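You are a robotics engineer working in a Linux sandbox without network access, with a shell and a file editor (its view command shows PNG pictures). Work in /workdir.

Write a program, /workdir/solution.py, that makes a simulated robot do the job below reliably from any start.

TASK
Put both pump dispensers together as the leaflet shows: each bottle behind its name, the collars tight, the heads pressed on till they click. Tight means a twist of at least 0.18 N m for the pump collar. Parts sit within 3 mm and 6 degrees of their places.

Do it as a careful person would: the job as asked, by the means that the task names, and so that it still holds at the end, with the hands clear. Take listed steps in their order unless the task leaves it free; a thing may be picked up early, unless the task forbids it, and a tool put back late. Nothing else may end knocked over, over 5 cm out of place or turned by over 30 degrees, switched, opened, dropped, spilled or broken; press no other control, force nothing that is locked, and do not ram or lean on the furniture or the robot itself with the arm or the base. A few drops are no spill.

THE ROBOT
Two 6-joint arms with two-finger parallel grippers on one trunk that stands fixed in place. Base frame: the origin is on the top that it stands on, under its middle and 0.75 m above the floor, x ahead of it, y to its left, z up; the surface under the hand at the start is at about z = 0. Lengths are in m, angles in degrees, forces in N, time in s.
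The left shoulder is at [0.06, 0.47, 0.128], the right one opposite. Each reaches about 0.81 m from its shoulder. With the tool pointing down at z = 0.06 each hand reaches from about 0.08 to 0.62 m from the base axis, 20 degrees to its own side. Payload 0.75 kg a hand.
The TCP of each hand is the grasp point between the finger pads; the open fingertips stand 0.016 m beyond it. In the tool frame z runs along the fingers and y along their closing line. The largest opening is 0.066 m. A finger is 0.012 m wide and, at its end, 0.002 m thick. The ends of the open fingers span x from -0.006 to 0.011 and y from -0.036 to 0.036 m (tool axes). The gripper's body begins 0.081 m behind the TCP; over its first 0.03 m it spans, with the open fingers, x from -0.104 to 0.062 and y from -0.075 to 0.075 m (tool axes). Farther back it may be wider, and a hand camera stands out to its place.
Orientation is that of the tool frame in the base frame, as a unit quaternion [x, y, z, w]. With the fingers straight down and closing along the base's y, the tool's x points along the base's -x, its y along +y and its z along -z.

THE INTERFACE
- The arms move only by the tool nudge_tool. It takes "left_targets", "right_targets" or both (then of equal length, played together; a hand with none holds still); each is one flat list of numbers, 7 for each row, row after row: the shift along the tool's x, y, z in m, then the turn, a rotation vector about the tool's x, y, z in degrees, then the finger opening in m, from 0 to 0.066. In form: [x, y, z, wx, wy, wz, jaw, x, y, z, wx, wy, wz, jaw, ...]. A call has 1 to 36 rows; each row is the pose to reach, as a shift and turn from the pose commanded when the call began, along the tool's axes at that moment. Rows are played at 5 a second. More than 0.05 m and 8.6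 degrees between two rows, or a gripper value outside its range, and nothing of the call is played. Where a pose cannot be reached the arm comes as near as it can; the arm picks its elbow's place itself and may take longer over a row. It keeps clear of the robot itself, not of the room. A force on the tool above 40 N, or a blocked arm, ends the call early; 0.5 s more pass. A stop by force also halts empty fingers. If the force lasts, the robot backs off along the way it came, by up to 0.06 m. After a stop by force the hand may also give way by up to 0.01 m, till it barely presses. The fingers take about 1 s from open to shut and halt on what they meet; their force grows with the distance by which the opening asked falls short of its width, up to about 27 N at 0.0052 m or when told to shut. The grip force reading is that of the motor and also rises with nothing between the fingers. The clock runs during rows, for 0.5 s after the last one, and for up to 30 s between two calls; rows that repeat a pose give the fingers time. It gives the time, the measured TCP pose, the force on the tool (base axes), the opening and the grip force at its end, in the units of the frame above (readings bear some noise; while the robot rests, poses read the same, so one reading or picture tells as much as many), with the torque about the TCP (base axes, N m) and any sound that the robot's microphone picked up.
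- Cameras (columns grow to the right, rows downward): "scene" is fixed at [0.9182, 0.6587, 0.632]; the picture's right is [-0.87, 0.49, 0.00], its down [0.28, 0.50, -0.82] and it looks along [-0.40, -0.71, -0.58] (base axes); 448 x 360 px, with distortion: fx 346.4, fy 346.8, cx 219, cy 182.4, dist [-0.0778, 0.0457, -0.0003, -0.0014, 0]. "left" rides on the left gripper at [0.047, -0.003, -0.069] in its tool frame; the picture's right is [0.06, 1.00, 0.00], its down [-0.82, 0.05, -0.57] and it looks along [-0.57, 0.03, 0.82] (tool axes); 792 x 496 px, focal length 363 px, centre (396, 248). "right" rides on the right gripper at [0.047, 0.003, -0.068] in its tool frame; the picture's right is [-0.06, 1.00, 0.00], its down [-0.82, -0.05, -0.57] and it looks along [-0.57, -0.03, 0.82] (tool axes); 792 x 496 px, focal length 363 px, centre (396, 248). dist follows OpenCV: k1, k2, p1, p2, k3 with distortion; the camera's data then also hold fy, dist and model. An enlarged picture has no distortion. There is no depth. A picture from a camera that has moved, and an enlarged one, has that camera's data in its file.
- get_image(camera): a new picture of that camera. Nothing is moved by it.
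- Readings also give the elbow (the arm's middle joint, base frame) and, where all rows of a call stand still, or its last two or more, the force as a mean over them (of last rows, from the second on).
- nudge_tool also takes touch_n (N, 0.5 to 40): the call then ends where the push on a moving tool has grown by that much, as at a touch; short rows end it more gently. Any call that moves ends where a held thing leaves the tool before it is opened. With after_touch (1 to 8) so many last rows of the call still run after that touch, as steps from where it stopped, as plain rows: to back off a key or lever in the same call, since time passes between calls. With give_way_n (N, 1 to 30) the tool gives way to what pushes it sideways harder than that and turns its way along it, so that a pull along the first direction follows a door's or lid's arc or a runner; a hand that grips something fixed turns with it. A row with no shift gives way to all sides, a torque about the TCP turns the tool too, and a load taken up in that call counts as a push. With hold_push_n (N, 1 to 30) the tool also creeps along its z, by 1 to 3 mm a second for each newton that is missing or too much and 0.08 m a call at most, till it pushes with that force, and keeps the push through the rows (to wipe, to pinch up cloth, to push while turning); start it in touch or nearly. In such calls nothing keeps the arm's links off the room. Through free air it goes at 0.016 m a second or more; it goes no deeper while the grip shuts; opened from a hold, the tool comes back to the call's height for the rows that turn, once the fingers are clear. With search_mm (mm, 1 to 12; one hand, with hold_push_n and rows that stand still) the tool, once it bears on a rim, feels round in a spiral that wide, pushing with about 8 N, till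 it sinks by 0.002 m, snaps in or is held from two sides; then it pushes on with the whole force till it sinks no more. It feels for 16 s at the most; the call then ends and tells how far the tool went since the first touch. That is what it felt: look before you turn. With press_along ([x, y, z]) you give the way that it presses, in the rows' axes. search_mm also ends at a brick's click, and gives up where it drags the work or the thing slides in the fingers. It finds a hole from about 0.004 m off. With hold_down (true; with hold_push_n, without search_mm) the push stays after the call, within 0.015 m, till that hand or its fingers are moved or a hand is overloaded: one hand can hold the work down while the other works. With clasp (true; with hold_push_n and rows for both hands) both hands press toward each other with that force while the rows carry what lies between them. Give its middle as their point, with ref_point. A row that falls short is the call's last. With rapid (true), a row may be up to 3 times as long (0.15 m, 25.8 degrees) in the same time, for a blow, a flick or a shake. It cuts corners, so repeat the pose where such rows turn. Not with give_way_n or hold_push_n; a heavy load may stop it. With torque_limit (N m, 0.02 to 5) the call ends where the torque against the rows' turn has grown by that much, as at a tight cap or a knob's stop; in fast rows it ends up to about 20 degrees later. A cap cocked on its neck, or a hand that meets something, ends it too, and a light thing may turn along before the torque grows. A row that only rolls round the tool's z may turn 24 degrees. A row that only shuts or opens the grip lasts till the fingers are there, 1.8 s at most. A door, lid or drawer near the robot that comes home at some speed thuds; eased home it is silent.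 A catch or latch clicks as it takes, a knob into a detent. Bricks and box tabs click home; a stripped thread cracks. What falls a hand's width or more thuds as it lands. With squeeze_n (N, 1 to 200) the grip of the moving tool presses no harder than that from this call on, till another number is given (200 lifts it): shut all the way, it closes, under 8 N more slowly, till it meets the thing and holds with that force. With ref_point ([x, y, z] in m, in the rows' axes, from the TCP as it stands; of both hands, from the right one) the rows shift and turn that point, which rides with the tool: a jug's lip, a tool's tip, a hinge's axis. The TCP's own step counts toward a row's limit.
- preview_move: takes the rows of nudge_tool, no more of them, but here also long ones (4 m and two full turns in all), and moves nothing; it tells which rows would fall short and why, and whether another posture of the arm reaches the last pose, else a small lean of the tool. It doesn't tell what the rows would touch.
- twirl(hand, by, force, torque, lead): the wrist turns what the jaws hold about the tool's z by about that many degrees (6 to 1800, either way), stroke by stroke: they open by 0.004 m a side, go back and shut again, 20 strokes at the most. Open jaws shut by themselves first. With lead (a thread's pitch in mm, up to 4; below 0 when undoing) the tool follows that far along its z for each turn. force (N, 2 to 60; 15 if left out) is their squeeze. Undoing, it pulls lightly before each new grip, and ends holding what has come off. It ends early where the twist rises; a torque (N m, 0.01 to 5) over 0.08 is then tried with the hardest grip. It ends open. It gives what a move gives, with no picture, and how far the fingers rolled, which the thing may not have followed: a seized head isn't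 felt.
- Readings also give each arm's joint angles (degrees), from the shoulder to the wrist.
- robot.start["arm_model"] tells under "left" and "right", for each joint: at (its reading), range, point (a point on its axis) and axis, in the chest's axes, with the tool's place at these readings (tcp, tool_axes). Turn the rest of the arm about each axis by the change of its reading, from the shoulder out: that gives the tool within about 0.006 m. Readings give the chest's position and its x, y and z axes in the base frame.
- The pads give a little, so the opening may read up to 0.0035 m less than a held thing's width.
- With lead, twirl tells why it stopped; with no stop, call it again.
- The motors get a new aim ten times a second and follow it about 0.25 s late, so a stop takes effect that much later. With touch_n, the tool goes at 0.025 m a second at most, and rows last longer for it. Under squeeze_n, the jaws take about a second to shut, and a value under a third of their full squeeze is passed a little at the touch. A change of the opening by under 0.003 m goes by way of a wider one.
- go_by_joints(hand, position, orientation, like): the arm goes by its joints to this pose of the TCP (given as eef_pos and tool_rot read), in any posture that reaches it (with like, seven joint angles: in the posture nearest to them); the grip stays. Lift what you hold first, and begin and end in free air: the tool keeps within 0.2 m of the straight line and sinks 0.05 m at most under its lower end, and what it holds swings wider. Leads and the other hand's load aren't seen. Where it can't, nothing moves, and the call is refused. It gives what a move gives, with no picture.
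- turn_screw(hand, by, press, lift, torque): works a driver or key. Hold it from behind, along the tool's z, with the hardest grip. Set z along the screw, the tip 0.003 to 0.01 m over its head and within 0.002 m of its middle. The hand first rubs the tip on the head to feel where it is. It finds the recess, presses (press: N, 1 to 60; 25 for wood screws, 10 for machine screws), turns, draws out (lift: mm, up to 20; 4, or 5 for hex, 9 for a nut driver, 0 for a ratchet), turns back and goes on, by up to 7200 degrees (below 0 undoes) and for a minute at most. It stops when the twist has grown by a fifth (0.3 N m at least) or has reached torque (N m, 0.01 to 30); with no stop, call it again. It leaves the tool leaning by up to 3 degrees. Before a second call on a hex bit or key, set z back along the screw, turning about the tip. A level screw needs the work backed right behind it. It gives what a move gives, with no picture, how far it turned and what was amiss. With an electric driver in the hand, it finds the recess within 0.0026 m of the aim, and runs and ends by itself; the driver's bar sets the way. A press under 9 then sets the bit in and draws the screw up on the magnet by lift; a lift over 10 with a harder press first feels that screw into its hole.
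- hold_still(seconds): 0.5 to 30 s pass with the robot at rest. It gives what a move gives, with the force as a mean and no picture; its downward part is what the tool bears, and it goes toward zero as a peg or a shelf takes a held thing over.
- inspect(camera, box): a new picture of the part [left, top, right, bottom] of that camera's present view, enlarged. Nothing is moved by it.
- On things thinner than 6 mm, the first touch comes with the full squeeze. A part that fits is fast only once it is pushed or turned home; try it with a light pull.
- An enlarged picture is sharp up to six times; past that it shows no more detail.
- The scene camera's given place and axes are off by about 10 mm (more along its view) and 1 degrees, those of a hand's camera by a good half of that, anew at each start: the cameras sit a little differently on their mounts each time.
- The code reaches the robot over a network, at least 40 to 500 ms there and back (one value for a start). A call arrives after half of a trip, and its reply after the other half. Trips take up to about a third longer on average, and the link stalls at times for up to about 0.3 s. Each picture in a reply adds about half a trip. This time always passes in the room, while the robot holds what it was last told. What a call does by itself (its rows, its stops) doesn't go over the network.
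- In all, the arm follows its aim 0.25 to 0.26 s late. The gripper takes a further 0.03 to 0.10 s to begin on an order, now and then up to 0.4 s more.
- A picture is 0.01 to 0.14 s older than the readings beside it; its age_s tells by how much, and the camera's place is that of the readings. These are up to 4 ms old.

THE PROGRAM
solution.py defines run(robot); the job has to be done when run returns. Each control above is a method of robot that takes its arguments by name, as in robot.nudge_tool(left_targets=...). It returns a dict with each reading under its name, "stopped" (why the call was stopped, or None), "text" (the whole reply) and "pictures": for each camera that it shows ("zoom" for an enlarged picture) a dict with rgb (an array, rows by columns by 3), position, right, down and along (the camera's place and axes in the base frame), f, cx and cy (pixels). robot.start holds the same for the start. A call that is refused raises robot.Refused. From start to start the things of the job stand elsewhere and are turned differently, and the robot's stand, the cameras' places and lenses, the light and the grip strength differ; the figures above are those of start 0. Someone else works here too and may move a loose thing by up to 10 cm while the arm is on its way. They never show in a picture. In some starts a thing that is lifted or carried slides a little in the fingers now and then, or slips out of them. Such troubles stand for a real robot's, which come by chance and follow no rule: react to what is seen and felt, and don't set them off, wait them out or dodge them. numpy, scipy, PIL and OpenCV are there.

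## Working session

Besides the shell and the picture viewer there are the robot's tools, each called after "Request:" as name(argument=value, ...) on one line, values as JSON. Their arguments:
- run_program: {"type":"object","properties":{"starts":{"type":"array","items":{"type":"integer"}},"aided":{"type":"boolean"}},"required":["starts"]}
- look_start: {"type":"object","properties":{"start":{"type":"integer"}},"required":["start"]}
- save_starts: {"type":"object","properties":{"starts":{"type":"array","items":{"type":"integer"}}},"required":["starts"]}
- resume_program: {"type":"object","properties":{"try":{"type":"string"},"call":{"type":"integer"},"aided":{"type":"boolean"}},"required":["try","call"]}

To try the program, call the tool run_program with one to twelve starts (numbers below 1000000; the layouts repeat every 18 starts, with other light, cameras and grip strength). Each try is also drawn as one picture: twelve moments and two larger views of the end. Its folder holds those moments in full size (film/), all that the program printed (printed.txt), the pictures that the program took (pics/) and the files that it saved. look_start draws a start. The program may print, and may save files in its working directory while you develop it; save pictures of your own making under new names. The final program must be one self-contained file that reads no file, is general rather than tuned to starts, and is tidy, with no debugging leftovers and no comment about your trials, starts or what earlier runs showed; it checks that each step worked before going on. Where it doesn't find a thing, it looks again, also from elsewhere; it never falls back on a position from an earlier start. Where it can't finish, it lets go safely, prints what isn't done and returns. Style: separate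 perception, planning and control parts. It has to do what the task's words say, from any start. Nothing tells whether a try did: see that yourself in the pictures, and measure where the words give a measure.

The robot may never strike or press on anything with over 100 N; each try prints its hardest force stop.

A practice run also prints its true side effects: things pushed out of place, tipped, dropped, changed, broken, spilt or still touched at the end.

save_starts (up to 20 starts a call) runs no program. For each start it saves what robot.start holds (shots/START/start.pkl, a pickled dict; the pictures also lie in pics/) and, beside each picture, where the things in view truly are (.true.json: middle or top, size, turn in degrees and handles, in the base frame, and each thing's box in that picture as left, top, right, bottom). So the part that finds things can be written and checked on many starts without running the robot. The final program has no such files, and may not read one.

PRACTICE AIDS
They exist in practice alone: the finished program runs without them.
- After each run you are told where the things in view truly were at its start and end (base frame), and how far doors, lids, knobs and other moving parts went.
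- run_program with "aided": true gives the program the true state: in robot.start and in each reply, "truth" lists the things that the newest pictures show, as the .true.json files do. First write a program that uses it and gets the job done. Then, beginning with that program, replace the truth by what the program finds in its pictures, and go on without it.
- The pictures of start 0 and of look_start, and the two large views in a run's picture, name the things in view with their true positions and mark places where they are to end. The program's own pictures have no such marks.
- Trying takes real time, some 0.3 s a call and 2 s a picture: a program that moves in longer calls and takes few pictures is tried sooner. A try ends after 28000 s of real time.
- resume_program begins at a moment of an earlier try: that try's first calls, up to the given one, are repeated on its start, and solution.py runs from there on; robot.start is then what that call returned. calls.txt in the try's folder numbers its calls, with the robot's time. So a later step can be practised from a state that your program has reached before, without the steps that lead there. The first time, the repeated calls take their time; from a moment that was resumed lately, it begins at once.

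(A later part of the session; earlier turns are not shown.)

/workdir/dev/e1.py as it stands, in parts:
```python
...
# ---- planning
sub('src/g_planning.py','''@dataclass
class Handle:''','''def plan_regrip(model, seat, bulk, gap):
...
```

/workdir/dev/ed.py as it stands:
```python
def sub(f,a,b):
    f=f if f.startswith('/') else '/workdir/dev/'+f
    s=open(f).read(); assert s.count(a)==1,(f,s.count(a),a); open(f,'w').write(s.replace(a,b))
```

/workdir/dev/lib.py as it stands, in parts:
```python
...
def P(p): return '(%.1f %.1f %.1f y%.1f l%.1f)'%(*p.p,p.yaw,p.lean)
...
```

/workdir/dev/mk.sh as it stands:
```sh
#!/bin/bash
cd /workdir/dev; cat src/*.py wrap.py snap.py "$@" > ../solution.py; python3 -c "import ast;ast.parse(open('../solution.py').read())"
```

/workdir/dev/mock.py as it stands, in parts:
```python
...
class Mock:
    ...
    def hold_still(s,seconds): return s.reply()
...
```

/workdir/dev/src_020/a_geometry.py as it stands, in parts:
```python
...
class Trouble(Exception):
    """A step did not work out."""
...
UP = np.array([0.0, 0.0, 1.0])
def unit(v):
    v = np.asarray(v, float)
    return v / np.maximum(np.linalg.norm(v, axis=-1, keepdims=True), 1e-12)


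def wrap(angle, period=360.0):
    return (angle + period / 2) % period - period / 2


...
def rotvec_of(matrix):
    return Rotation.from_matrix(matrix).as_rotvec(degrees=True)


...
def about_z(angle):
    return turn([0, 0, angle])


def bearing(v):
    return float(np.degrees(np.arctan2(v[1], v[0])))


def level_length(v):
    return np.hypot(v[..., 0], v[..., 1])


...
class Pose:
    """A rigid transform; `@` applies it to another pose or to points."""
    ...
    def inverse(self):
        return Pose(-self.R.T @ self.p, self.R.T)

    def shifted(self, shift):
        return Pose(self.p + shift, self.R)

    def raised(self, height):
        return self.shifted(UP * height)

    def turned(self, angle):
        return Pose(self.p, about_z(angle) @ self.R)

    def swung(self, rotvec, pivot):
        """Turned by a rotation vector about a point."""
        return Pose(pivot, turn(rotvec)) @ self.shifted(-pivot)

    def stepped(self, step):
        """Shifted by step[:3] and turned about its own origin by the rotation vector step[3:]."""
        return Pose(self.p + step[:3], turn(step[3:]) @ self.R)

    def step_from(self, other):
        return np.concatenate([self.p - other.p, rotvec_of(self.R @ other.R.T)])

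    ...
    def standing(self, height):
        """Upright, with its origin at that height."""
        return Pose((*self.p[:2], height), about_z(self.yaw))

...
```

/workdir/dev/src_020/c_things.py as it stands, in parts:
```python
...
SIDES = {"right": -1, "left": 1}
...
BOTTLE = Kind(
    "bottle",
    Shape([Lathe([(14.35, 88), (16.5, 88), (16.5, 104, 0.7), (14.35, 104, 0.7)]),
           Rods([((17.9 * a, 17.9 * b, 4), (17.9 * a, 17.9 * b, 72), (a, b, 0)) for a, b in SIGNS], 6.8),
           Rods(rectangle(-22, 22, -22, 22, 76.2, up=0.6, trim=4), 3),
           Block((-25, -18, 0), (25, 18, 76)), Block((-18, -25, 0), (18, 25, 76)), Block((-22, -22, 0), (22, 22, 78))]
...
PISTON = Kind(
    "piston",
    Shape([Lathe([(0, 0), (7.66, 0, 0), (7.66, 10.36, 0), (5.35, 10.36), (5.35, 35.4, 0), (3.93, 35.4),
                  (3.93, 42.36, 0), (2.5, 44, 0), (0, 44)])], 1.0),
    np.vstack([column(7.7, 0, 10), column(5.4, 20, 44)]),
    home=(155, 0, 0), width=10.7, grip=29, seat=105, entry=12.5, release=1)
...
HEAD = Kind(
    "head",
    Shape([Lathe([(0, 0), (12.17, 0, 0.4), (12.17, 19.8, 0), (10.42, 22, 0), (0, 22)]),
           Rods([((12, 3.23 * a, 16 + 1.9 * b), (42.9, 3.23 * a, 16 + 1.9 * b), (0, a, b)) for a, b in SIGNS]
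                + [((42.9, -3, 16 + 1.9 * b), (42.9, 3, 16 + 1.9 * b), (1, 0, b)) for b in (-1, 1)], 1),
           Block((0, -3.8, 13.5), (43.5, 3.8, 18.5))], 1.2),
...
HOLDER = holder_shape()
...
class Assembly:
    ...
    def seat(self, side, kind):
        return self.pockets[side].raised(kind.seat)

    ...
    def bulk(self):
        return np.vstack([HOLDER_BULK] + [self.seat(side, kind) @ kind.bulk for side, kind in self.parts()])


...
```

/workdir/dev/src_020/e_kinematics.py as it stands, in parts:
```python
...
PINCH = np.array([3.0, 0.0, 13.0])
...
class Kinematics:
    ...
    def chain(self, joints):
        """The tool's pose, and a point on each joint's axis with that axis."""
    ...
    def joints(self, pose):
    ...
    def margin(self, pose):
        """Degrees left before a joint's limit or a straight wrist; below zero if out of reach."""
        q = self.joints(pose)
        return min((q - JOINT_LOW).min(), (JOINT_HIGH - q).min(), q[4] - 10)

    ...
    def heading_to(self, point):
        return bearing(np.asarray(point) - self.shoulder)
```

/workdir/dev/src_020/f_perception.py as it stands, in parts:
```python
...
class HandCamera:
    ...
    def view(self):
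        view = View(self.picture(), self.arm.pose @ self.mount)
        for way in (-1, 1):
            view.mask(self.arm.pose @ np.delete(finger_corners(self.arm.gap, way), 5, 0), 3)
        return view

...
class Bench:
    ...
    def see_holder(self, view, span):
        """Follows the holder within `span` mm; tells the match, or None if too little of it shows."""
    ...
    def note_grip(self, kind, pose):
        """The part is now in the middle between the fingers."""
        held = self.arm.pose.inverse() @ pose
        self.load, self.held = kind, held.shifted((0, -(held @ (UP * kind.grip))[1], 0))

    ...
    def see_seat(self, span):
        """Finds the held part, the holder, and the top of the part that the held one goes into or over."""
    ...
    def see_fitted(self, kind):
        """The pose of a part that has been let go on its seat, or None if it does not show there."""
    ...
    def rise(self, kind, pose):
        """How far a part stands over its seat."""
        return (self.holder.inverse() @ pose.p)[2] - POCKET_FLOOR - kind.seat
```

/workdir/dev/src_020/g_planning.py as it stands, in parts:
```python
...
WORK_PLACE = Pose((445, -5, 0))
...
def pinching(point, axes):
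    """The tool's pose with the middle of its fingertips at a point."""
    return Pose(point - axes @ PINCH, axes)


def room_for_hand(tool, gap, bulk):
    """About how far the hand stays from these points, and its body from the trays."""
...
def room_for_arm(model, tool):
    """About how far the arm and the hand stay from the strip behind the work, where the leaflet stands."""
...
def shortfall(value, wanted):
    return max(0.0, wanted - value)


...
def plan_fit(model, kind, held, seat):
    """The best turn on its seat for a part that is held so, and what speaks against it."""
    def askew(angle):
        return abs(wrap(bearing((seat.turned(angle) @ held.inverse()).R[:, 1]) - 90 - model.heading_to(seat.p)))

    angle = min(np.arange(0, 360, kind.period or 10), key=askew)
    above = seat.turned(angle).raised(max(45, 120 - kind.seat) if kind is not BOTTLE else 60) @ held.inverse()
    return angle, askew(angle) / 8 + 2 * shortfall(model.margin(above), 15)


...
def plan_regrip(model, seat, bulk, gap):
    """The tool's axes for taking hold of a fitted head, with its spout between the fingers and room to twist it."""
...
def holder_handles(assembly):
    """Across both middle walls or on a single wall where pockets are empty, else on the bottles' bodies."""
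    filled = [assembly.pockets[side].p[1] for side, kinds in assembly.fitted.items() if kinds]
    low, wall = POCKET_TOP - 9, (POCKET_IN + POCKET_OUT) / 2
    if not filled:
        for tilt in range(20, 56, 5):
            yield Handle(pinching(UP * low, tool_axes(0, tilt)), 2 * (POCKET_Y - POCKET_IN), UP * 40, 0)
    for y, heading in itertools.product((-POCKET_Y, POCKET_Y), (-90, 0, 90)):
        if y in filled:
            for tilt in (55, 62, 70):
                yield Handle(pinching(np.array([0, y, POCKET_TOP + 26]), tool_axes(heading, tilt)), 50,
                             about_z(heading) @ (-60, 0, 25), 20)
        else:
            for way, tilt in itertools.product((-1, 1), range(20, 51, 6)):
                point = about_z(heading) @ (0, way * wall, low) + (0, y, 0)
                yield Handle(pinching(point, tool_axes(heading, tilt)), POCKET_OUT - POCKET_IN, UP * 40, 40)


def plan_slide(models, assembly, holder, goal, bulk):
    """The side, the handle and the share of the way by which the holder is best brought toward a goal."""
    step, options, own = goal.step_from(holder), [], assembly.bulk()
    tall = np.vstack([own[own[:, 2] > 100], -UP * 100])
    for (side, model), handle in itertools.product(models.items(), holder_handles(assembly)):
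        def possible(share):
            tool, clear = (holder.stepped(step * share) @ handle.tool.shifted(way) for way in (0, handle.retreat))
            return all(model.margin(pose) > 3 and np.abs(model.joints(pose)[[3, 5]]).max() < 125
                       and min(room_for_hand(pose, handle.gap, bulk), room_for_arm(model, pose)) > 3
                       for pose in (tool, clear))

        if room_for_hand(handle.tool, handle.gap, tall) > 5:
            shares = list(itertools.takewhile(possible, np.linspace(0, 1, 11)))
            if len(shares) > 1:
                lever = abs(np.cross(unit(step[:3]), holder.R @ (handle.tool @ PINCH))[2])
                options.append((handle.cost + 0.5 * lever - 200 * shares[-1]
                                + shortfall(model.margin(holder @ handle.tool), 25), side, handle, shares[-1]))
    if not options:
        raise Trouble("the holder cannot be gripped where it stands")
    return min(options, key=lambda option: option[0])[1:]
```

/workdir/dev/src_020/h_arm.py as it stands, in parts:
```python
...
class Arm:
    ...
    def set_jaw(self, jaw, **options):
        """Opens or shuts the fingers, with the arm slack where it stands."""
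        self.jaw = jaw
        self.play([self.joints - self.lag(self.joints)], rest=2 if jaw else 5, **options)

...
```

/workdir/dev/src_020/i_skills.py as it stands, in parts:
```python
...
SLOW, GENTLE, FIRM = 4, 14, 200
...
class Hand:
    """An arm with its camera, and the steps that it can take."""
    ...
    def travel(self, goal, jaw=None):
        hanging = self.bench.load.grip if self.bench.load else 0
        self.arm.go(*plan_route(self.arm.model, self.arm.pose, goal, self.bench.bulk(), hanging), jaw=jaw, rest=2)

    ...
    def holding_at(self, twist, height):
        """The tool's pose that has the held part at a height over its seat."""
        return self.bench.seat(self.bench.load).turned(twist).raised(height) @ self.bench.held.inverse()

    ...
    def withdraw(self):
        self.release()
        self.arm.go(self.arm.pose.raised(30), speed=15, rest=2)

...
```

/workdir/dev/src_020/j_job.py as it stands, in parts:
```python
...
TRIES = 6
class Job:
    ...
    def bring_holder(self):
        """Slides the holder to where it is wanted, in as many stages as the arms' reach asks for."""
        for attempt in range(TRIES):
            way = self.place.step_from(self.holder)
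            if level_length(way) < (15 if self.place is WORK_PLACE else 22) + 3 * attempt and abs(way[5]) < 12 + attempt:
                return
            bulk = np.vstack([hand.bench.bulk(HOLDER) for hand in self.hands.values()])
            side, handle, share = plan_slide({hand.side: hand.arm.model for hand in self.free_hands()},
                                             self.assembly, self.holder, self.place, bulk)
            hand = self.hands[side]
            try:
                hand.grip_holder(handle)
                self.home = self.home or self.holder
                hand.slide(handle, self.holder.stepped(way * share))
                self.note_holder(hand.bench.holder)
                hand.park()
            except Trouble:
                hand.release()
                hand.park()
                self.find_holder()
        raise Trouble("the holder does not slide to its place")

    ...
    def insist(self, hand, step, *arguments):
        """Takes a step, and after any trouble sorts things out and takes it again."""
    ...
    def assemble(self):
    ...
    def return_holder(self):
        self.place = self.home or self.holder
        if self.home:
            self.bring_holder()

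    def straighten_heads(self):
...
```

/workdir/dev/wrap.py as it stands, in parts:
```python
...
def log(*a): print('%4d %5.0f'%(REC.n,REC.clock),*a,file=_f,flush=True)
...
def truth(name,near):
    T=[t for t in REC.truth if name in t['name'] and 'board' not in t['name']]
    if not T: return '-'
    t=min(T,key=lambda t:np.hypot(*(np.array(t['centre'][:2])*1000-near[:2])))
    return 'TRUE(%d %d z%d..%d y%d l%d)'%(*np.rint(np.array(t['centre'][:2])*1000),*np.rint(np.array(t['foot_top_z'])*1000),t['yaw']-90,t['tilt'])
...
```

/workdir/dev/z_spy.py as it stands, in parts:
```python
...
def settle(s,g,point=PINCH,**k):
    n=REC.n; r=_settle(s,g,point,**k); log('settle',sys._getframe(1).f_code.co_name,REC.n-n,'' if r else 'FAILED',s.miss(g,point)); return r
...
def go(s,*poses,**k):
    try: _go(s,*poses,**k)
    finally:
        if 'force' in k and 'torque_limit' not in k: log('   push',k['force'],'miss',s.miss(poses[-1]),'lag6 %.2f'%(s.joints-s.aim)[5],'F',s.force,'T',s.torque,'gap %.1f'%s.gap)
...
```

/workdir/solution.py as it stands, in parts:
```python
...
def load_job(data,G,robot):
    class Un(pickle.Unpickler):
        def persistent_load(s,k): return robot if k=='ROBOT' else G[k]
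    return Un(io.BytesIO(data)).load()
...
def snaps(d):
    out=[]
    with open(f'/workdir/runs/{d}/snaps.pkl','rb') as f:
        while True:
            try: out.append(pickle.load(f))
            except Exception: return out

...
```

```bash
cd /workdir/dev && grep -n "plan_grip left bottle" -A8 ../runs/020_start32/log.txt | cut -c1-170; awk '$1>=684 && $1<=734' ../runs/020_start32/log.txt | cut -c1-190
```

```text
42:  94   157 plan_grip left bottle tilt 22 swerve -0 
43-  96   160 locate see_part bottle [444.0 357.4 z6.2 y-9.9 l1.1] sc 0.55 n 175 TRUE(444 357 z8..112 y-10 l0) 0.6s
44-  98   162 locate see_part bottle [443.3 357.3 z7.5 y-9.9 l0.9] sc 0.45 n 245 TRUE(444 357 z8..112 y-10 l0) 
45- 100   165 settle reach_for 2  [-0.12  0.46  0.2   0.82  0.09  0.03]
46- 104   173 see_held held bottle [413.9 121.4 z50.0 y-87.4 l1.2] sc 0.57 n 180 TRUE(416 121 z49..154 y-87 l1) at [ 3.71 -0.02 11.41] gap 31.7 
47- 104   173 locate see_holder holder (426.5 -3.5 -0.2 y2.3 l0.3) sc 0.52 n 147 TRUE(429 -2 z0..38 y2 l0) 
48- 106   176 see_held held bottle [423.8 43.2 z40.0 y-87.7 l0.5] sc 0.59 n 180 TRUE(426 43 z39..144 y-88 l1) at [ 3.76 -0.02 11.3 ] gap 31.7 
49- 118   190 settle line_up 12 FAILED [ 2.14 -0.06 -0.33 -0.19 -0.21 -0.02]
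50- 120   194    push [-0.  -0.  -1.5] miss [ 0.63 -0.28 -7.63  0.34  0.46 -0.04] lag6 -0.32 F [ 7.7 -6.5  5.1] T [-0.01  0.24 -0.1 ] gap 31.7
 685  1163 locate see_holder holder (610.6 -61.4 -0.5 y-6.0 l0.3) sc 0.52 n 767 TRUE(613 -62 z0..38 y-6 l0) 0.7s
 685  1163 match_fitted guide collar [616.1 -16.4 z103.9 y-6.0 l1.6] sc 0.69 n 174 TRUE(618 -17 z105..133 y-235 l0) 
 685  1163 match_fitted done head [622.6 -18.3 z150.2 y-7.4 l8.4] sc 0.70 n 203 TRUE(639 -19 z145..175 y-8 l9) 
 685  1163 see_head left [ 1.86  1.    0.12  0.83  8.38 -1.37] c(618 -17 z105..133 y-235 l0) p(620 -17 z116..162 y-201 l9) h(639 -19 z145..175 y-8 l9) h(613 -62 z0..38 y-6 l0) 1.1s
 687  1168 match_fitted done head [621.1 -17.3 z150.6 y-7.0 l8.4] sc 0.64 n 160 TRUE(639 -19 z145..175 y-8 l9) 0.6s
 687  1168 match_fitted guide collar [616.3 -16.7 z104.6 y-6.0 l0.3] sc 0.00 n 0 TRUE(618 -17 z105..133 y-235 l0) 
 689  1171 settle rock_head 1  [-0.24 -0.76  1.   -0.49 -0.22 -0.06]
 691  1173 see_held held head [620.9 -17.3 z150.6 y-7.8 l7.1] sc 0.67 n 96 TRUE(639 -20 z146..175 y-8 l7) at [ 2.9   0.02 13.  ] gap 24.1 
 691  1173 locate see_holder holder (609.4 -59.3 -0.3 y-6.7 l0.3) sc 0.32 n 207 TRUE(613 -62 z0..38 y-6 l0) 
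 691  1173 match_fitted guide collar [615.5 -16.2 z104.0 y-6.7 l1.0] sc 0.69 n 75 TRUE(618 -16 z105..133 y-235 l0) 
 692  1176    >> ["left hand out of reach, approached as far as the arm can: row 5 (row 5: the arm can't take that pose from this posture; short by 0.013 m and 7.0 degrees)"] None
 692  1176    push [-0. -0. -4.] miss [ 1.41 -0.91 -0.51  0.14 -0.37 -5.5 ] lag6 -49.67 F [ 1.7 -0.1  2.3] T [-0.1  -0.14 -0.03] gap 23.8
 693  1177    push [-0. -0. -1.] miss [ 0.47 -1.    0.01  0.31  0.16 -5.51] lag6 -28.53 F [-9.5  6.1  0.8] T [-0.04 -0.08  0.01] gap 23.8
 694  1177 see_held held head [615.6 -15.6 z150.6 y-1.2 l0.3] sc 0.72 n 92 TRUE(634 -15 z152..174 y-2 l1) at [ 3.02 -0.03 13.58] gap 23.8 
 694  1177 locate see_holder holder (609.3 -62.2 -1.1 y-7.1 l0.4) sc 0.50 n 191 TRUE(613 -62 z0..38 y-6 l0) 
 694  1177 match_fitted guide collar [616.4 -17.6 z103.4 y-7.1 l0.4] sc 0.67 n 97 TRUE(618 -16 z105..133 y-234 l0) 
 706  1191 settle centre 12 FAILED [ -9.88 -13.76  -7.98   1.79   4.77 -14.62]
 710  1196 match_fitted guide collar [616.4 -17.8 z103.7 y-7.1 l0.4] sc 0.00 n 0 TRUE(617 -17 z105..133 y-235 l0) 
 710  1196 match_fitted done head [616.7 -17.6 z150.7 y-7.1 l0.4] sc 0.00 n 0 TRUE(637 -12 z151..175 y10 l3) 0.6s
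 710  1196 TROUBLE the head does not show on its dispenser
 715  1211 locate see_holder holder (610.4 -61.8 -0.3 y-5.7 l0.3) sc 0.54 n 869 TRUE(613 -62 z0..38 y-6 l0) 1.2s
 715  1211 locate name_contrast holder (610.4 -61.8 -0.6 y-6.3 l0.1) sc 0.43 n 328 TRUE(613 -62 z0..38 y-6 l0) 
 715  1211 name_contrast (180, array([-0.,  0.,  0.], dtype=float32)) 
 717  1215 locate see_holder holder (610.8 -61.6 -0.1 y-5.6 l0.2) sc 0.49 n 743 TRUE(613 -62 z0..38 y-6 l0) 0.7s
 717  1215 match_fitted guide collar [615.4 -16.6 z104.3 y-5.5 l1.7] sc 0.68 n 174 TRUE(617 -17 z105..133 y-235 l0) 
 717  1215 match_fitted done head [620.5 -15.3 z151.3 y9.7 l2.5] sc 0.73 n 213 TRUE(637 -12 z151..175 y10 l3) 
 717  1215 see_head left [ 3.01  3.02  0.01  1.73  1.79 15.23] c(617 -17 z105..133 y-235 l0) p(619 -16 z115..162 y-184 l8) h(637 -12 z151..175 y10 l3) h(613 -62 z0..38 y-6 l0) 1.2s
 719  1220 match_fitted done head [618.1 -14.2 z151.7 y9.3 l3.0] sc 0.68 n 166 TRUE(637 -12 z151..175 y10 l3) 1.2s
 719  1220 match_fitted guide collar [615.8 -16.8 z105.1 y-5.6 l0.2] sc 0.00 n 0 TRUE(617 -17 z105..133 y-235 l0) 
 723  1226 settle rock_head 3 FAILED [ 0.21  0.41  1.9   1.19 -0.3  -0.41]
 725  1228 see_held held head [619.4 -17.0 z151.3 y8.8 l4.4] sc 0.67 n 91 TRUE(638 -16 z150..176 y2 l5) at [ 0.32 -0.04 14.44] gap 23.8 
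 725  1228 locate see_holder holder (612.7 -62.4 -0.8 y-6.1 l1.1) sc 0.45 n 218 TRUE(613 -62 z0..38 y-6 l0) 
 725  1228 match_fitted guide collar [615.5 -18.4 z103.6 y-6.1 l0.1] sc 0.57 n 104 TRUE(617 -17 z105..133 y-235 l0) 
 726  1234    push [-0. -0. -4.] miss [ 0.48 -1.41  1.17 -0.52  0.06  0.32] lag6 -0.38 F [11.4 -5.8  1.1] T [ 0.09 -0.01 -0.12] gap 23.4
 727  1235    push [-0. -0. -1.] miss [ 0.65 -0.72  0.66 -0.41  0.11  0.46] lag6 0.34 F [-11.8   8.2   0.1] T [-0.03 -0.07  0.1 ] gap 23.4
 728  1235 see_held held head [614.9 -19.5 z151.4 y-6.3 l5.5] sc 0.68 n 90 TRUE(633 -22 z151..178 y-11 l6) at [-0.44 -0.09 15.44] gap 23.4 
 728  1235 locate see_holder holder (611.1 -62.6 -0.4 y-5.8 l0.6) sc 0.51 n 210 TRUE(613 -62 z0..38 y-6 l0) 
 728  1235 match_fitted guide collar [616.6 -19.9 z104.4 y-5.8 l0.7] sc 0.73 n 100 TRUE(619 -19 z105..134 y-235 l1) 
 731  1239 settle centre 3  [-0.37 -0.03 -1.19 -0.19  0.13 -0.1 ]
 733  1242 TROUBLE the left arm does not reach that far
```

```bash
cd /workdir/dev && cat > t1.py <<'E'
from lib import *
S=snaps('020_start33'); job=load_job(S[-1][3],globals(),None)
for h in job.hands.values(): print(h.side,h.arm.model.errors,P(h.bench.tray))
holder=Pose((623.9,-45.4,0),about_z(5.8)); bulk=np.vstack([h.bench.bulk(HOLDER) for h in job.hands.values()])
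step=WORK_PLACE.step_from(holder)
for side,h in job.hands.items():
    m=h.arm.model
    for handle in holder_handles(job.assembly):
        r=[]
        for share in (0,.1):
          for way in (0,handle.retreat):
            pose=holder.stepped(step*share)@handle.tool.shifted(way)
            r.append([m.margin(pose),125-np.abs(m.joints(pose)[[3,5]]).max(),room_for_hand(pose,handle.gap,bulk)])
        r=np.array(r)
        if r.min()>-5: print(side,handle.tool@PINCH,round(180-handle.tool.lean),round(bearing(handle.tool.R[:,2])),r.min(0),m.joints(holder@handle.tool))
E
python3 t1.py; grep -h plan_slide ../runs/020*/log.txt | cut -c12-170
```

```text
right [ 0.26  0.25 -0.78 -0.88 -2.08 -0.72  0.5   0.66  0.08 -0.13 -0.18 -0.02 -1.54] (462.9 -337.8 8.0 y-2.3 l0.0)
left [ 0.17  0.11 -0.29 -0.19  0.35 -2.92  0.69 -0.83  0.2   0.11 -0.   -0.06 -0.42] (425.7 280.8 8.0 y18.4 l0.0)
right [ 0.  0. 29.] 45 0 [ 9.08 64.8  30.9 ] [ 44.22  58.92  40.55 -34.82  51.35  55.48]
right [ 0.  0. 29.] 50 0 [11.56 55.32 22.48] [ 45.02  56.44  48.06 -44.32  45.47  64.96]
right [ 0.  0. 29.] 55 0 [12.91 44.56 14.05] [ 45.76  55.09  53.63 -55.43  41.61  75.91]
right [  0.  -74.9  29. ] 32 0 [14.62 82.54 52.28] [ 35.96  53.38  45.71 -18.31  56.98  38.58]
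right [  0.  -74.9  29. ] 38 0 [18.53 74.39 42.55] [ 36.92  49.47  55.68 -26.04  47.27  46.17]
right [  0.  -74.9  29. ] 44 0 [20.99 63.15 32.58] [ 37.86  47.01  63.25 -36.79  39.59  56.78]
right [  0.  -74.9  29. ] 50 0 [22.39 48.34 22.48] [ 38.75  45.61  69.26 -51.42  34.17  71.29]
right [  0.  -16.7  29. ] 38 0 [ 2.9  74.78 42.55] [ 41.75  60.5   34.19 -24.95  58.75  45.7 ]
right [  0.  -16.7  29. ] 44 0 [12.13 65.28 32.58] [ 42.75  55.87  46.05 -34.21  49.1   55.08]
right [  0.  -16.7  29. ] 50 0 [14.56 53.45 22.48] [ 43.71  53.44  53.98 -46.03  42.54  66.78]
right [-29.1 -45.8  29. ] 50 90 [ 0.36 37.11 22.48] [ 21.02  65.4   30.27  50.57  76.82 -83.13]
right [ 0.  16.7 29. ] 50 0 [ 7.88 57.54 22.48] [ 46.28  60.12  40.79 -42.44  48.91  62.66]
plan_slide right [-29.1 -45.8  29. ] tilt 20 w 7 share 1.0 from (450.9 5.5 0.0 y-16.5 l0.0) to (445.0 -5.0 0.0 y0.0 l0.0) 0.5s
plan_slide right [  0.  -45.8  64. ] tilt 54 w 50 share 1.0 from (454.2 -9.5 0.0 y-1.1 l0.0) to (450.9 5.5 0.0 y-16.5 l0.0) 
plan_slide left [29.1 45.8 29. ] tilt 26 w 7 share 1.0 from (433.2 27.5 0.0 y24.7 l0.0) to (445.0 -5.0 0.0 y0.0 l0.0) 
plan_slide right [  0.  -45.8  64. ] tilt 70 w 50 share 0.8 from (448.6 5.9 0.0 y0.9 l0.0) to (433.2 27.5 0.0 y24.7 l0.0) 
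plan_slide left [29.1 45.8 29. ] tilt 38 w 7 share 1.0 from (553.6 -19.9 0.0 y33.0 l0.0) to (445.0 -5.0 0.0 y0.0 l0.0) 
plan_slide left [-29.1  45.8  29. ] tilt 20 w 7 share 1.0 from (446.7 -11.5 0.0 y14.2 l0.0) to (445.0 -5.0 0.0 y0.0 l0.0) 0.6s
plan_slide left [ 0.  45.8 64. ] tilt 54 w 50 share 1.0 from (452.4 2.4 0.0 y4.4 l0.0) to (553.6 -19.9 0.0 y33.0 l0.0) 
plan_slide left [-29.1  45.8  29. ] tilt 50 w 7 share 1.0 from (630.7 -2.8 0.0 y17.9 l0.0) to (445.0 -5.0 0.0 y0.0 l0.0) 
plan_slide left [ 0.  45.8 64. ] tilt 54 w 50 share 1.0 from (443.6 -7.7 0.0 y3.3 l0.0) to (630.7 -2.8 0.0 y17.9 l0.0) 
plan_slide right [-29.1 -45.8  29. ] tilt 50 w 7 share 1.0 from (440.2 -20.9 0.0 y38.2 l0.0) to (445.0 -5.0 0.0 y0.0 l0.0) 
plan_slide right [  0.  -45.8  64. ] tilt 61 w 50 share 0.9 from (436.0 -1.4 0.0 y2.3 l0.0) to (440.2 -20.9 0.0 y38.2 l0.0) 
plan_slide right [-29.1 -45.8  29. ] tilt 26 w 7 share 1.0 from (493.9 3.5 0.0 y-13.0 l0.0) to (445.0 -5.0 0.0 y0.0 l0.0) 
plan_slide right [  0.  -45.8  64. ] tilt 54 w 50 share 1.0 from (448.8 -11.2 0.0 y-8.4 l0.0) to (493.9 3.5 0.0 y-13.0 l0.0) 
plan_slide left [29.1 45.8 29. ] tilt 38 w 7 share 1.0 from (419.8 -12.4 0.0 y-25.3 l0.0) to (445.0 -5.0 0.0 y0.0 l0.0) 0.6s
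plan_slide left [ 0.  45.8 64. ] tilt 54 w 50 share 1.0 from (442.0 -0.2 0.0 y-3.3 l0.0) to (419.8 -12.4 0.0 y-25.3 l0.0) 
plan_slide right [ 29.1 -45.8  29. ] tilt 44 w 7 share 1.0 from (521.0 -64.8 0.0 y-1.9 l0.0) to (445.0 -5.0 0.0 y0.0 l0.0) 
plan_slide right [  0.  -45.8  64. ] tilt 54 w 50 share 1.0 from (445.9 -7.1 0.0 y0.2 l0.0) to (521.0 -64.8 0.0 y-1.9 l0.0) 
plan_slide right [-29.1 -45.8  29. ] tilt 50 w 7 share 1.0 from (626.3 -62.4 0.0 y-10.0 l0.0) to (445.0 -5.0 0.0 y0.0 l0.0) 
plan_slide right [  0.  -45.8  64. ] tilt 54 w 50 share 1.0 from (436.8 -7.2 0.0 y2.2 l0.0) to (626.3 -62.4 0.0 y-10.0 l0.0) 
plan_slide left [-29.1  45.8  29. ] tilt 50 w 7 share 1.0 from (543.5 14.0 0.0 y0.5 l0.0) to (445.0 -5.0 0.0 y0.0 l0.0) 
plan_slide right [  0.  -45.8  64. ] tilt 54 w 50 share 1.0 from (440.5 -5.1 0.0 y1.6 l0.0) to (543.5 14.0 0.0 y0.5 l0.0) 
plan_slide left [-29.1  45.8  29. ] tilt 50 w 7 share 1.0 from (535.3 -7.0 0.0 y1.8 l0.0) to (445.0 -5.0 0.0 y0.0 l0.0) 
plan_slide right [  0.  -45.8  64. ] tilt 54 w 50 share 1.0 from (442.5 -6.2 0.0 y3.2 l0.0) to (535.3 -7.0 0.0 y1.8 l0.0) 
```

```bash
cd /workdir/dev
cat > e2.py <<'E'
from ed import sub
sub('src/g_planning.py','''    def askew(angle):
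        return abs(wrap(bearing((seat.turned(angle) @ held.inverse()).R[:, 1]) - 90 - model.heading_to(seat.p)))

    angle = min(np.arange(0, 360, kind.period or 10), key=askew)
    above = seat.turned(angle).raised(max(45, 120 - kind.seat) if kind is not BOTTLE else 60) @ held.inverse()
    return angle, askew(angle) / 8 + 2 * shortfall(model.margin(above), 15)
''','''    def askew(angle):
        return abs(wrap(bearing((seat.turned(angle) @ held.inverse()).R[:, 1]) - 90 - model.heading_to(seat.p)))

    angle = min(np.arange(0, 360, kind.period or 10), key=lambda angle: askew(angle) + kind.period / 2 * (angle > 0))
    above = seat.turned(angle).raised(max(45, 120 - kind.seat) if kind is not BOTTLE else 60) @ held.inverse()
    return angle, askew(angle) / 8 + 2 * shortfall(model.margin(above), 15)
''')
sub('src/g_planning.py','''        def possible(share):
            tool, clear = (holder.stepped(step * share) @ handle.tool.shifted(way) for way in (0, handle.retreat))
            return all(model.margin(pose) > 3 and np.abs(model.joints(pose)[[3, 5]]).max() < 125
                       and min(room_for_hand(pose, handle.gap, bulk), room_for_arm(model, pose)) > 3
                       for pose in (tool, clear))
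''','''        def tools(share):
            return [holder.stepped(step * share) @ handle.tool.shifted(way) for way in (0, handle.retreat)]

        def possible(share):
            return all(model.margin(tool) > 3 and np.abs(model.joints(tool)[[3, 5]]).max() < 125
                       and room_for_hand(tool, handle.gap, bulk) > 3 for tool in tools(share))
''')
sub('src/g_planning.py','''                options.append((handle.cost + 0.5 * lever - 200 * shares[-1]
''','''                room = min(room_for_arm(model, tool) for share in shares for tool in tools(share))
                options.append((handle.cost + 0.5 * lever - 200 * shares[-1] + 10 * shortfall(room, 5)
''')
sub('src/j_job.py','''        for attempt in range(TRIES):
            way = self.place.step_from(self.holder)
            if level_length(way) < (15 if self.place is WORK_PLACE else 22) + 3 * attempt and abs(way[5]) < 12 + attempt:
''','''        for attempt in range(TRIES):
            way = self.place.step_from(self.holder)
            if level_length(way) < 15 + attempt and abs(way[5]) < 12 + attempt / 2:
''')
sub('src/j_job.py','self.home = self.home or self.holder\n                hand.slide','self.home = self.home or hand.bench.holder.standing(0)\n                hand.slide')
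sub('src/j_job.py','''        self.place = self.home or self.holder
        if self.home:
            self.bring_holder()
''','''        """Slides the holder back to where it stood, stopping a little short so that the heads stay in reach."""
        if self.home:
            way = WORK_PLACE.step_from(self.home)
            self.place = self.home.shifted(unit(way[:3]) * min(level_length(way), 22)).turned(np.clip(way[5], -10, 10))
            self.bring_holder()
''')
E
python3 e2.py; cat > t1.py <<'E'
from lib import *
S=snaps('020_start33'); job=load_job(S[-1][3],globals(),None)
bulk=np.vstack([h.bench.bulk(HOLDER) for h in job.hands.values()]); M={s:h.arm.model for s,h in job.hands.items()}
for x,y,yaw in [(624,-45,6),(630,-62,-10),(630,0,0),(640,0,18),(640,40,0),(660,0,0),(680,0,0),(690,60,10),(700,-40,-20),(600,0,40),(600,0,-40),(400,0,0),(380,40,20),(520,110,0),(520,-120,0)]:
    H=Pose((x,y,0),about_z(yaw))
    try:
        side,h,share=plan_slide(M,job.assembly,H,WORK_PLACE,bulk); st=WORK_PLACE.step_from(H)
        print(x,y,yaw,side,h.tool@PINCH,round(180-h.tool.lean),round(bearing(h.tool.R[:,2])),share,'room %.0f'%min(room_for_arm(M[side],H.stepped(st*s)@h.tool) for s in np.linspace(0,share,6)),'margin %.0f'%M[side].margin(H@h.tool),M[side].chain(M[side].joints(H@h.tool))[1][2])
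    except Trouble as t: print(x,y,yaw,t)
E
python3 t1.py
```

```text
624 -45 6 right [  0.  -74.9  29. ] 32 0 1.0 room -23 margin 14 [ 283.66 -306.34  255.84]
630 -62 -10 right [-29.1 -45.8  29. ] 50 90 1.0 room 8 margin 19 [ 306.69 -367.6   275.48]
630 0 0 left [ 0.  74.9 29. ] 44 0 1.0 room -39 margin 11 [268.59 276.17 239.23]
640 0 18 left [-29.1  45.8  29. ] 50 -90 1.0 room 10 margin 14 [300.36 331.17 256.03]
640 40 0 left [ 0.  74.9 29. ] 38 0 1.0 room -31 margin 13 [279.58 297.63 252.55]
660 0 0 right [  0.  -74.9  29. ] 50 0 1.0 room -51 margin 6 [ 278.62 -273.6   211.17]
680 0 0 the holder cannot be gripped where it stands
690 60 10 left [ 0.  74.9 29. ] 50 0 1.0 room -51 margin 8 [287.5  289.56 223.65]
700 -40 -20 the holder cannot be gripped where it stands
600 0 40 left [29.1 45.8 29. ] 38 -90 1.0 room 17 margin 20 [275.33 318.23 282.97]
600 0 -40 right [ 29.1 -45.8  29. ] 50 90 1.0 room 3 margin 11 [ 267.39 -328.55  301.18]
400 0 0 right [ 29.1 -45.8  29. ] 26 90 1.0 room 6 margin 33 [ 224.07 -321.35  337.49]
380 40 20 right [-29.1 -45.8  29. ] 44 90 1.0 room 6 margin 33 [ 225.37 -321.8   336.79]
520 110 0 left [29.1 45.8 29. ] 32 -90 1.0 room 15 margin 26 [287.56 374.95 308.49]
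520 -120 0 right [ 29.1 -45.8  29. ] 26 90 1.0 room 6 margin 26 [ 285.87 -370.94  307.34]
```

```bash
cd /workdir/dev && python3 - <<'E'
from ed import sub
sub('src/g_planning.py','range(20, 51, 6)','range(20, 57, 6)')
E
python3 t1.py | sed -n 6,9p; cat > x10.py <<'E'

def report(h,tag):
    b=h.bench; pose=b.see_fitted(HEAD); s=b.seat(HEAD)
    def tl(k):
        T=[t for t in REC.truth if k in t['name'] and np.hypot(*(np.array(t['centre'][:2])*1000-s.p[:2]))<40]
        return T[0]['tilt'] if T else -1
    if not pose: raise Trouble('no head')
    log('REPORT',h.side,tag,*(s.inverse()@pose.p).round(1),*rotvec_of(s.R.T@pose.R).round(1),tl('piston'),tl('head')); return pose
FOOT,COL,TIP=0,16,38
# (press, [(lean, pivot, lift, twist)...]), final lean, final pivot, exact
REM={'plain':([],0,FOOT,True),
     'tip':([(1,[(-3,TIP,0,0)])],-1,COL,False),
     'stay':([(2,[(-5,FOOT,0,0)])],-3,FOOT,True),
     'lift':([(0,[(0,FOOT,2,0),(-3,TIP,2,0)]),(3,[(-3,TIP,0,0)])],-1,FOOT,True),
     'mirror':([(1,[(-9,FOOT,0,0)])],-2,FOOT,False),
     'mirrorpress':([(5,[(-4,FOOT,0,0),(-9,FOOT,0,0)])],-2,FOOT,False),
     'mirrorstay':([(1,[(-9,FOOT,0,0)])],-5,FOOT,False),
     'twist':([(4,[(-4,FOOT,0,t) for t in(0,20,-20,0)])],-2,FOOT,False)}
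def trial(h,name,soft):
    a,b,kind=h.arm,h.bench,HEAD
    seat,bulk=b.seat(HEAD),b.bulk()
    axes=plan_regrip(a.model,seat,bulk[level_length(bulk-seat.p)>46],48)
    h.travel(pinching(seat@(UP*HEAD.grip),axes).raised(30),48)
    b.see_holder(h.camera.view(),8)
    pose=report(h,'late')
    if not name: return
    g=pinching(pose@(UP*HEAD.grip),axes); a.go(g.raised(25),g.raised(1),speed=15); a.settle(g,across=1.2,height=1.5,angle=1.5,tries=3)
    a.set_jaw(0,squeeze_n=FIRM); b.note_grip(HEAD,pose); b.see_seat(3); z=b.rise(HEAD,a.pose@b.held)
    def goal(lean,pivot,lift=0,twist=0): return h.holding_at(twist,z+lift).swung(lean*seat.R[:,1],b.seat(PISTON).p+UP*pivot)
    moves,end,pivot,exact=REM[name]
    a.go(goal(7,FOOT),speed=4,force=-UP)
    for force,poses in moves: a.go(*[goal(*p) for p in poses],speed=3,force=-force*UP,rest=2)
    if moves: b.see_seat(3); p=a.pose@b.held; s=b.seat(HEAD); log('MID',name,s.inverse()@p.p,rotvec_of(s.R.T@p.R),truth('piston',s.p))
    a.go(goal(end,pivot),speed=3,force=-UP)
    b.see_seat(3)
    if exact: a.settle(goal(end,pivot,-.4),b.held.p,across=.5,height=1.2,angle=.8,tries=6)
    p=a.pose@b.held; s=b.seat(HEAD); log('HELD',name,s.inverse()@p.p,rotvec_of(s.R.T@p.R),truth('piston',s.p))
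    if soft: a.set_jaw(0,squeeze_n=1)
    h.withdraw(); report(h,name+'S'*soft)
    REC.hold_still(seconds=6); report(h,'wait')
def main(robot):
    job=Job(robot); rng=np.random.default_rng(int(abs(robot.start['left_eef_pos'][0])*1e4+abs(robot.start['right_eef_pos'][1])*1e4))
    W={s:w for s,w in zip(SIDES,rng.permutation([0,4]))}; log('WELD',W)
    po=Hand.press_on; ha=Hand.holding_at
    def press_on(s,twist):
        Hand.holding_at=lambda s,t,z:ha(s,t,z).swung(-W[s.side]*(HEAD not in s.fitted)*s.bench.seat(HEAD).R[:,1],s.bench.seat(HEAD).p+UP*8)
        try: po(s,twist)
        finally: Hand.holding_at=ha
    Hand.press_on=press_on
    job.assemble()
    order={s:list(rng.permutation(list(REM)))+[None] for s in SIDES}
    for k in range(len(REM)+1):
        for s,h in job.hands.items(): job.insist(h,trial,h,order[s][k],int(rng.integers(2)))
    job.return_holder()
E
./mk.sh z_spy.py x10.py && time X=600 python3 mock.py 0 | cut -c1-200; grep -c Traceback /tmp/mock/log.txt; grep -c REPORT /tmp/mock/log.txt
```

```text
660 0 0 right [  0.  -74.9  29. ] 50 0 1.0 room -51 margin 6 [ 278.62 -273.6   211.17]
680 0 0 the holder cannot be gripped where it stands
690 60 10 left [ 0.  74.9 29. ] 50 0 1.0 room -51 margin 8 [287.5  289.56 223.65]
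700 -40 -20 right [-29.1 -45.8  29. ] 56 90 1.0 room 9 margin 6 [ 328.61 -353.5   214.92]
 707   821 REPORT left wait 0.0 0.0 0.0 0.0 0.0 0.0 -1 -1
 712   827 match_fitted done head [441.1 -51.2 z152.0 y-0.2 l0.0] sc 0.90 n 200 - 
 712   827 match_fitted guide collar [441.1 -51.2 z105.0 y-0.2 l0.0] sc 0.90 n 200 - 
 712   827 REPORT right late 0.0 0.0 0.0 0.0 0.0 0.0 -1 -1
 717   833 match_fitted done head [441.5 40.4 z152.0 y-0.2 l0.0] sc 0.90 n 200 - 
 717   833 match_fitted guide collar [441.5 40.4 z105.0 y-0.2 l0.0] sc 0.90 n 200 - 
 717   833 REPORT left late 0.0 0.0 0.0 0.0 0.0 0.0 -1 -1
 719   836 plan_slide right [  0.  -45.8  64. ] tilt 54 w 50 share 1.0 from (441.3 -5.4 0.0 y-0.2 l0.0) to (578.0 -9.3 0.0 y0.0 l0.0) 
 722   842 settle grip_holder 0  [ 0.07  0.03  0.04  0.01 -0.01 -0.01]
 725   850    push [ 5.   -0.14  0.  ] miss [-26.76  26.35  -2.25  -0.14   1.26   4.12] lag6 -0.22 F [-0.3  0.2 -0.4] T [ 0.   -0.02  0.02] gap 49.0
 728   853 drag [-0.63 -0.16 -1.14 -0.03  0.21 -0.01] 
 734   863 cpu 31.202476234

0
50
real	0m32.095s
user	0m30.872s
sys	0m0.406s
```

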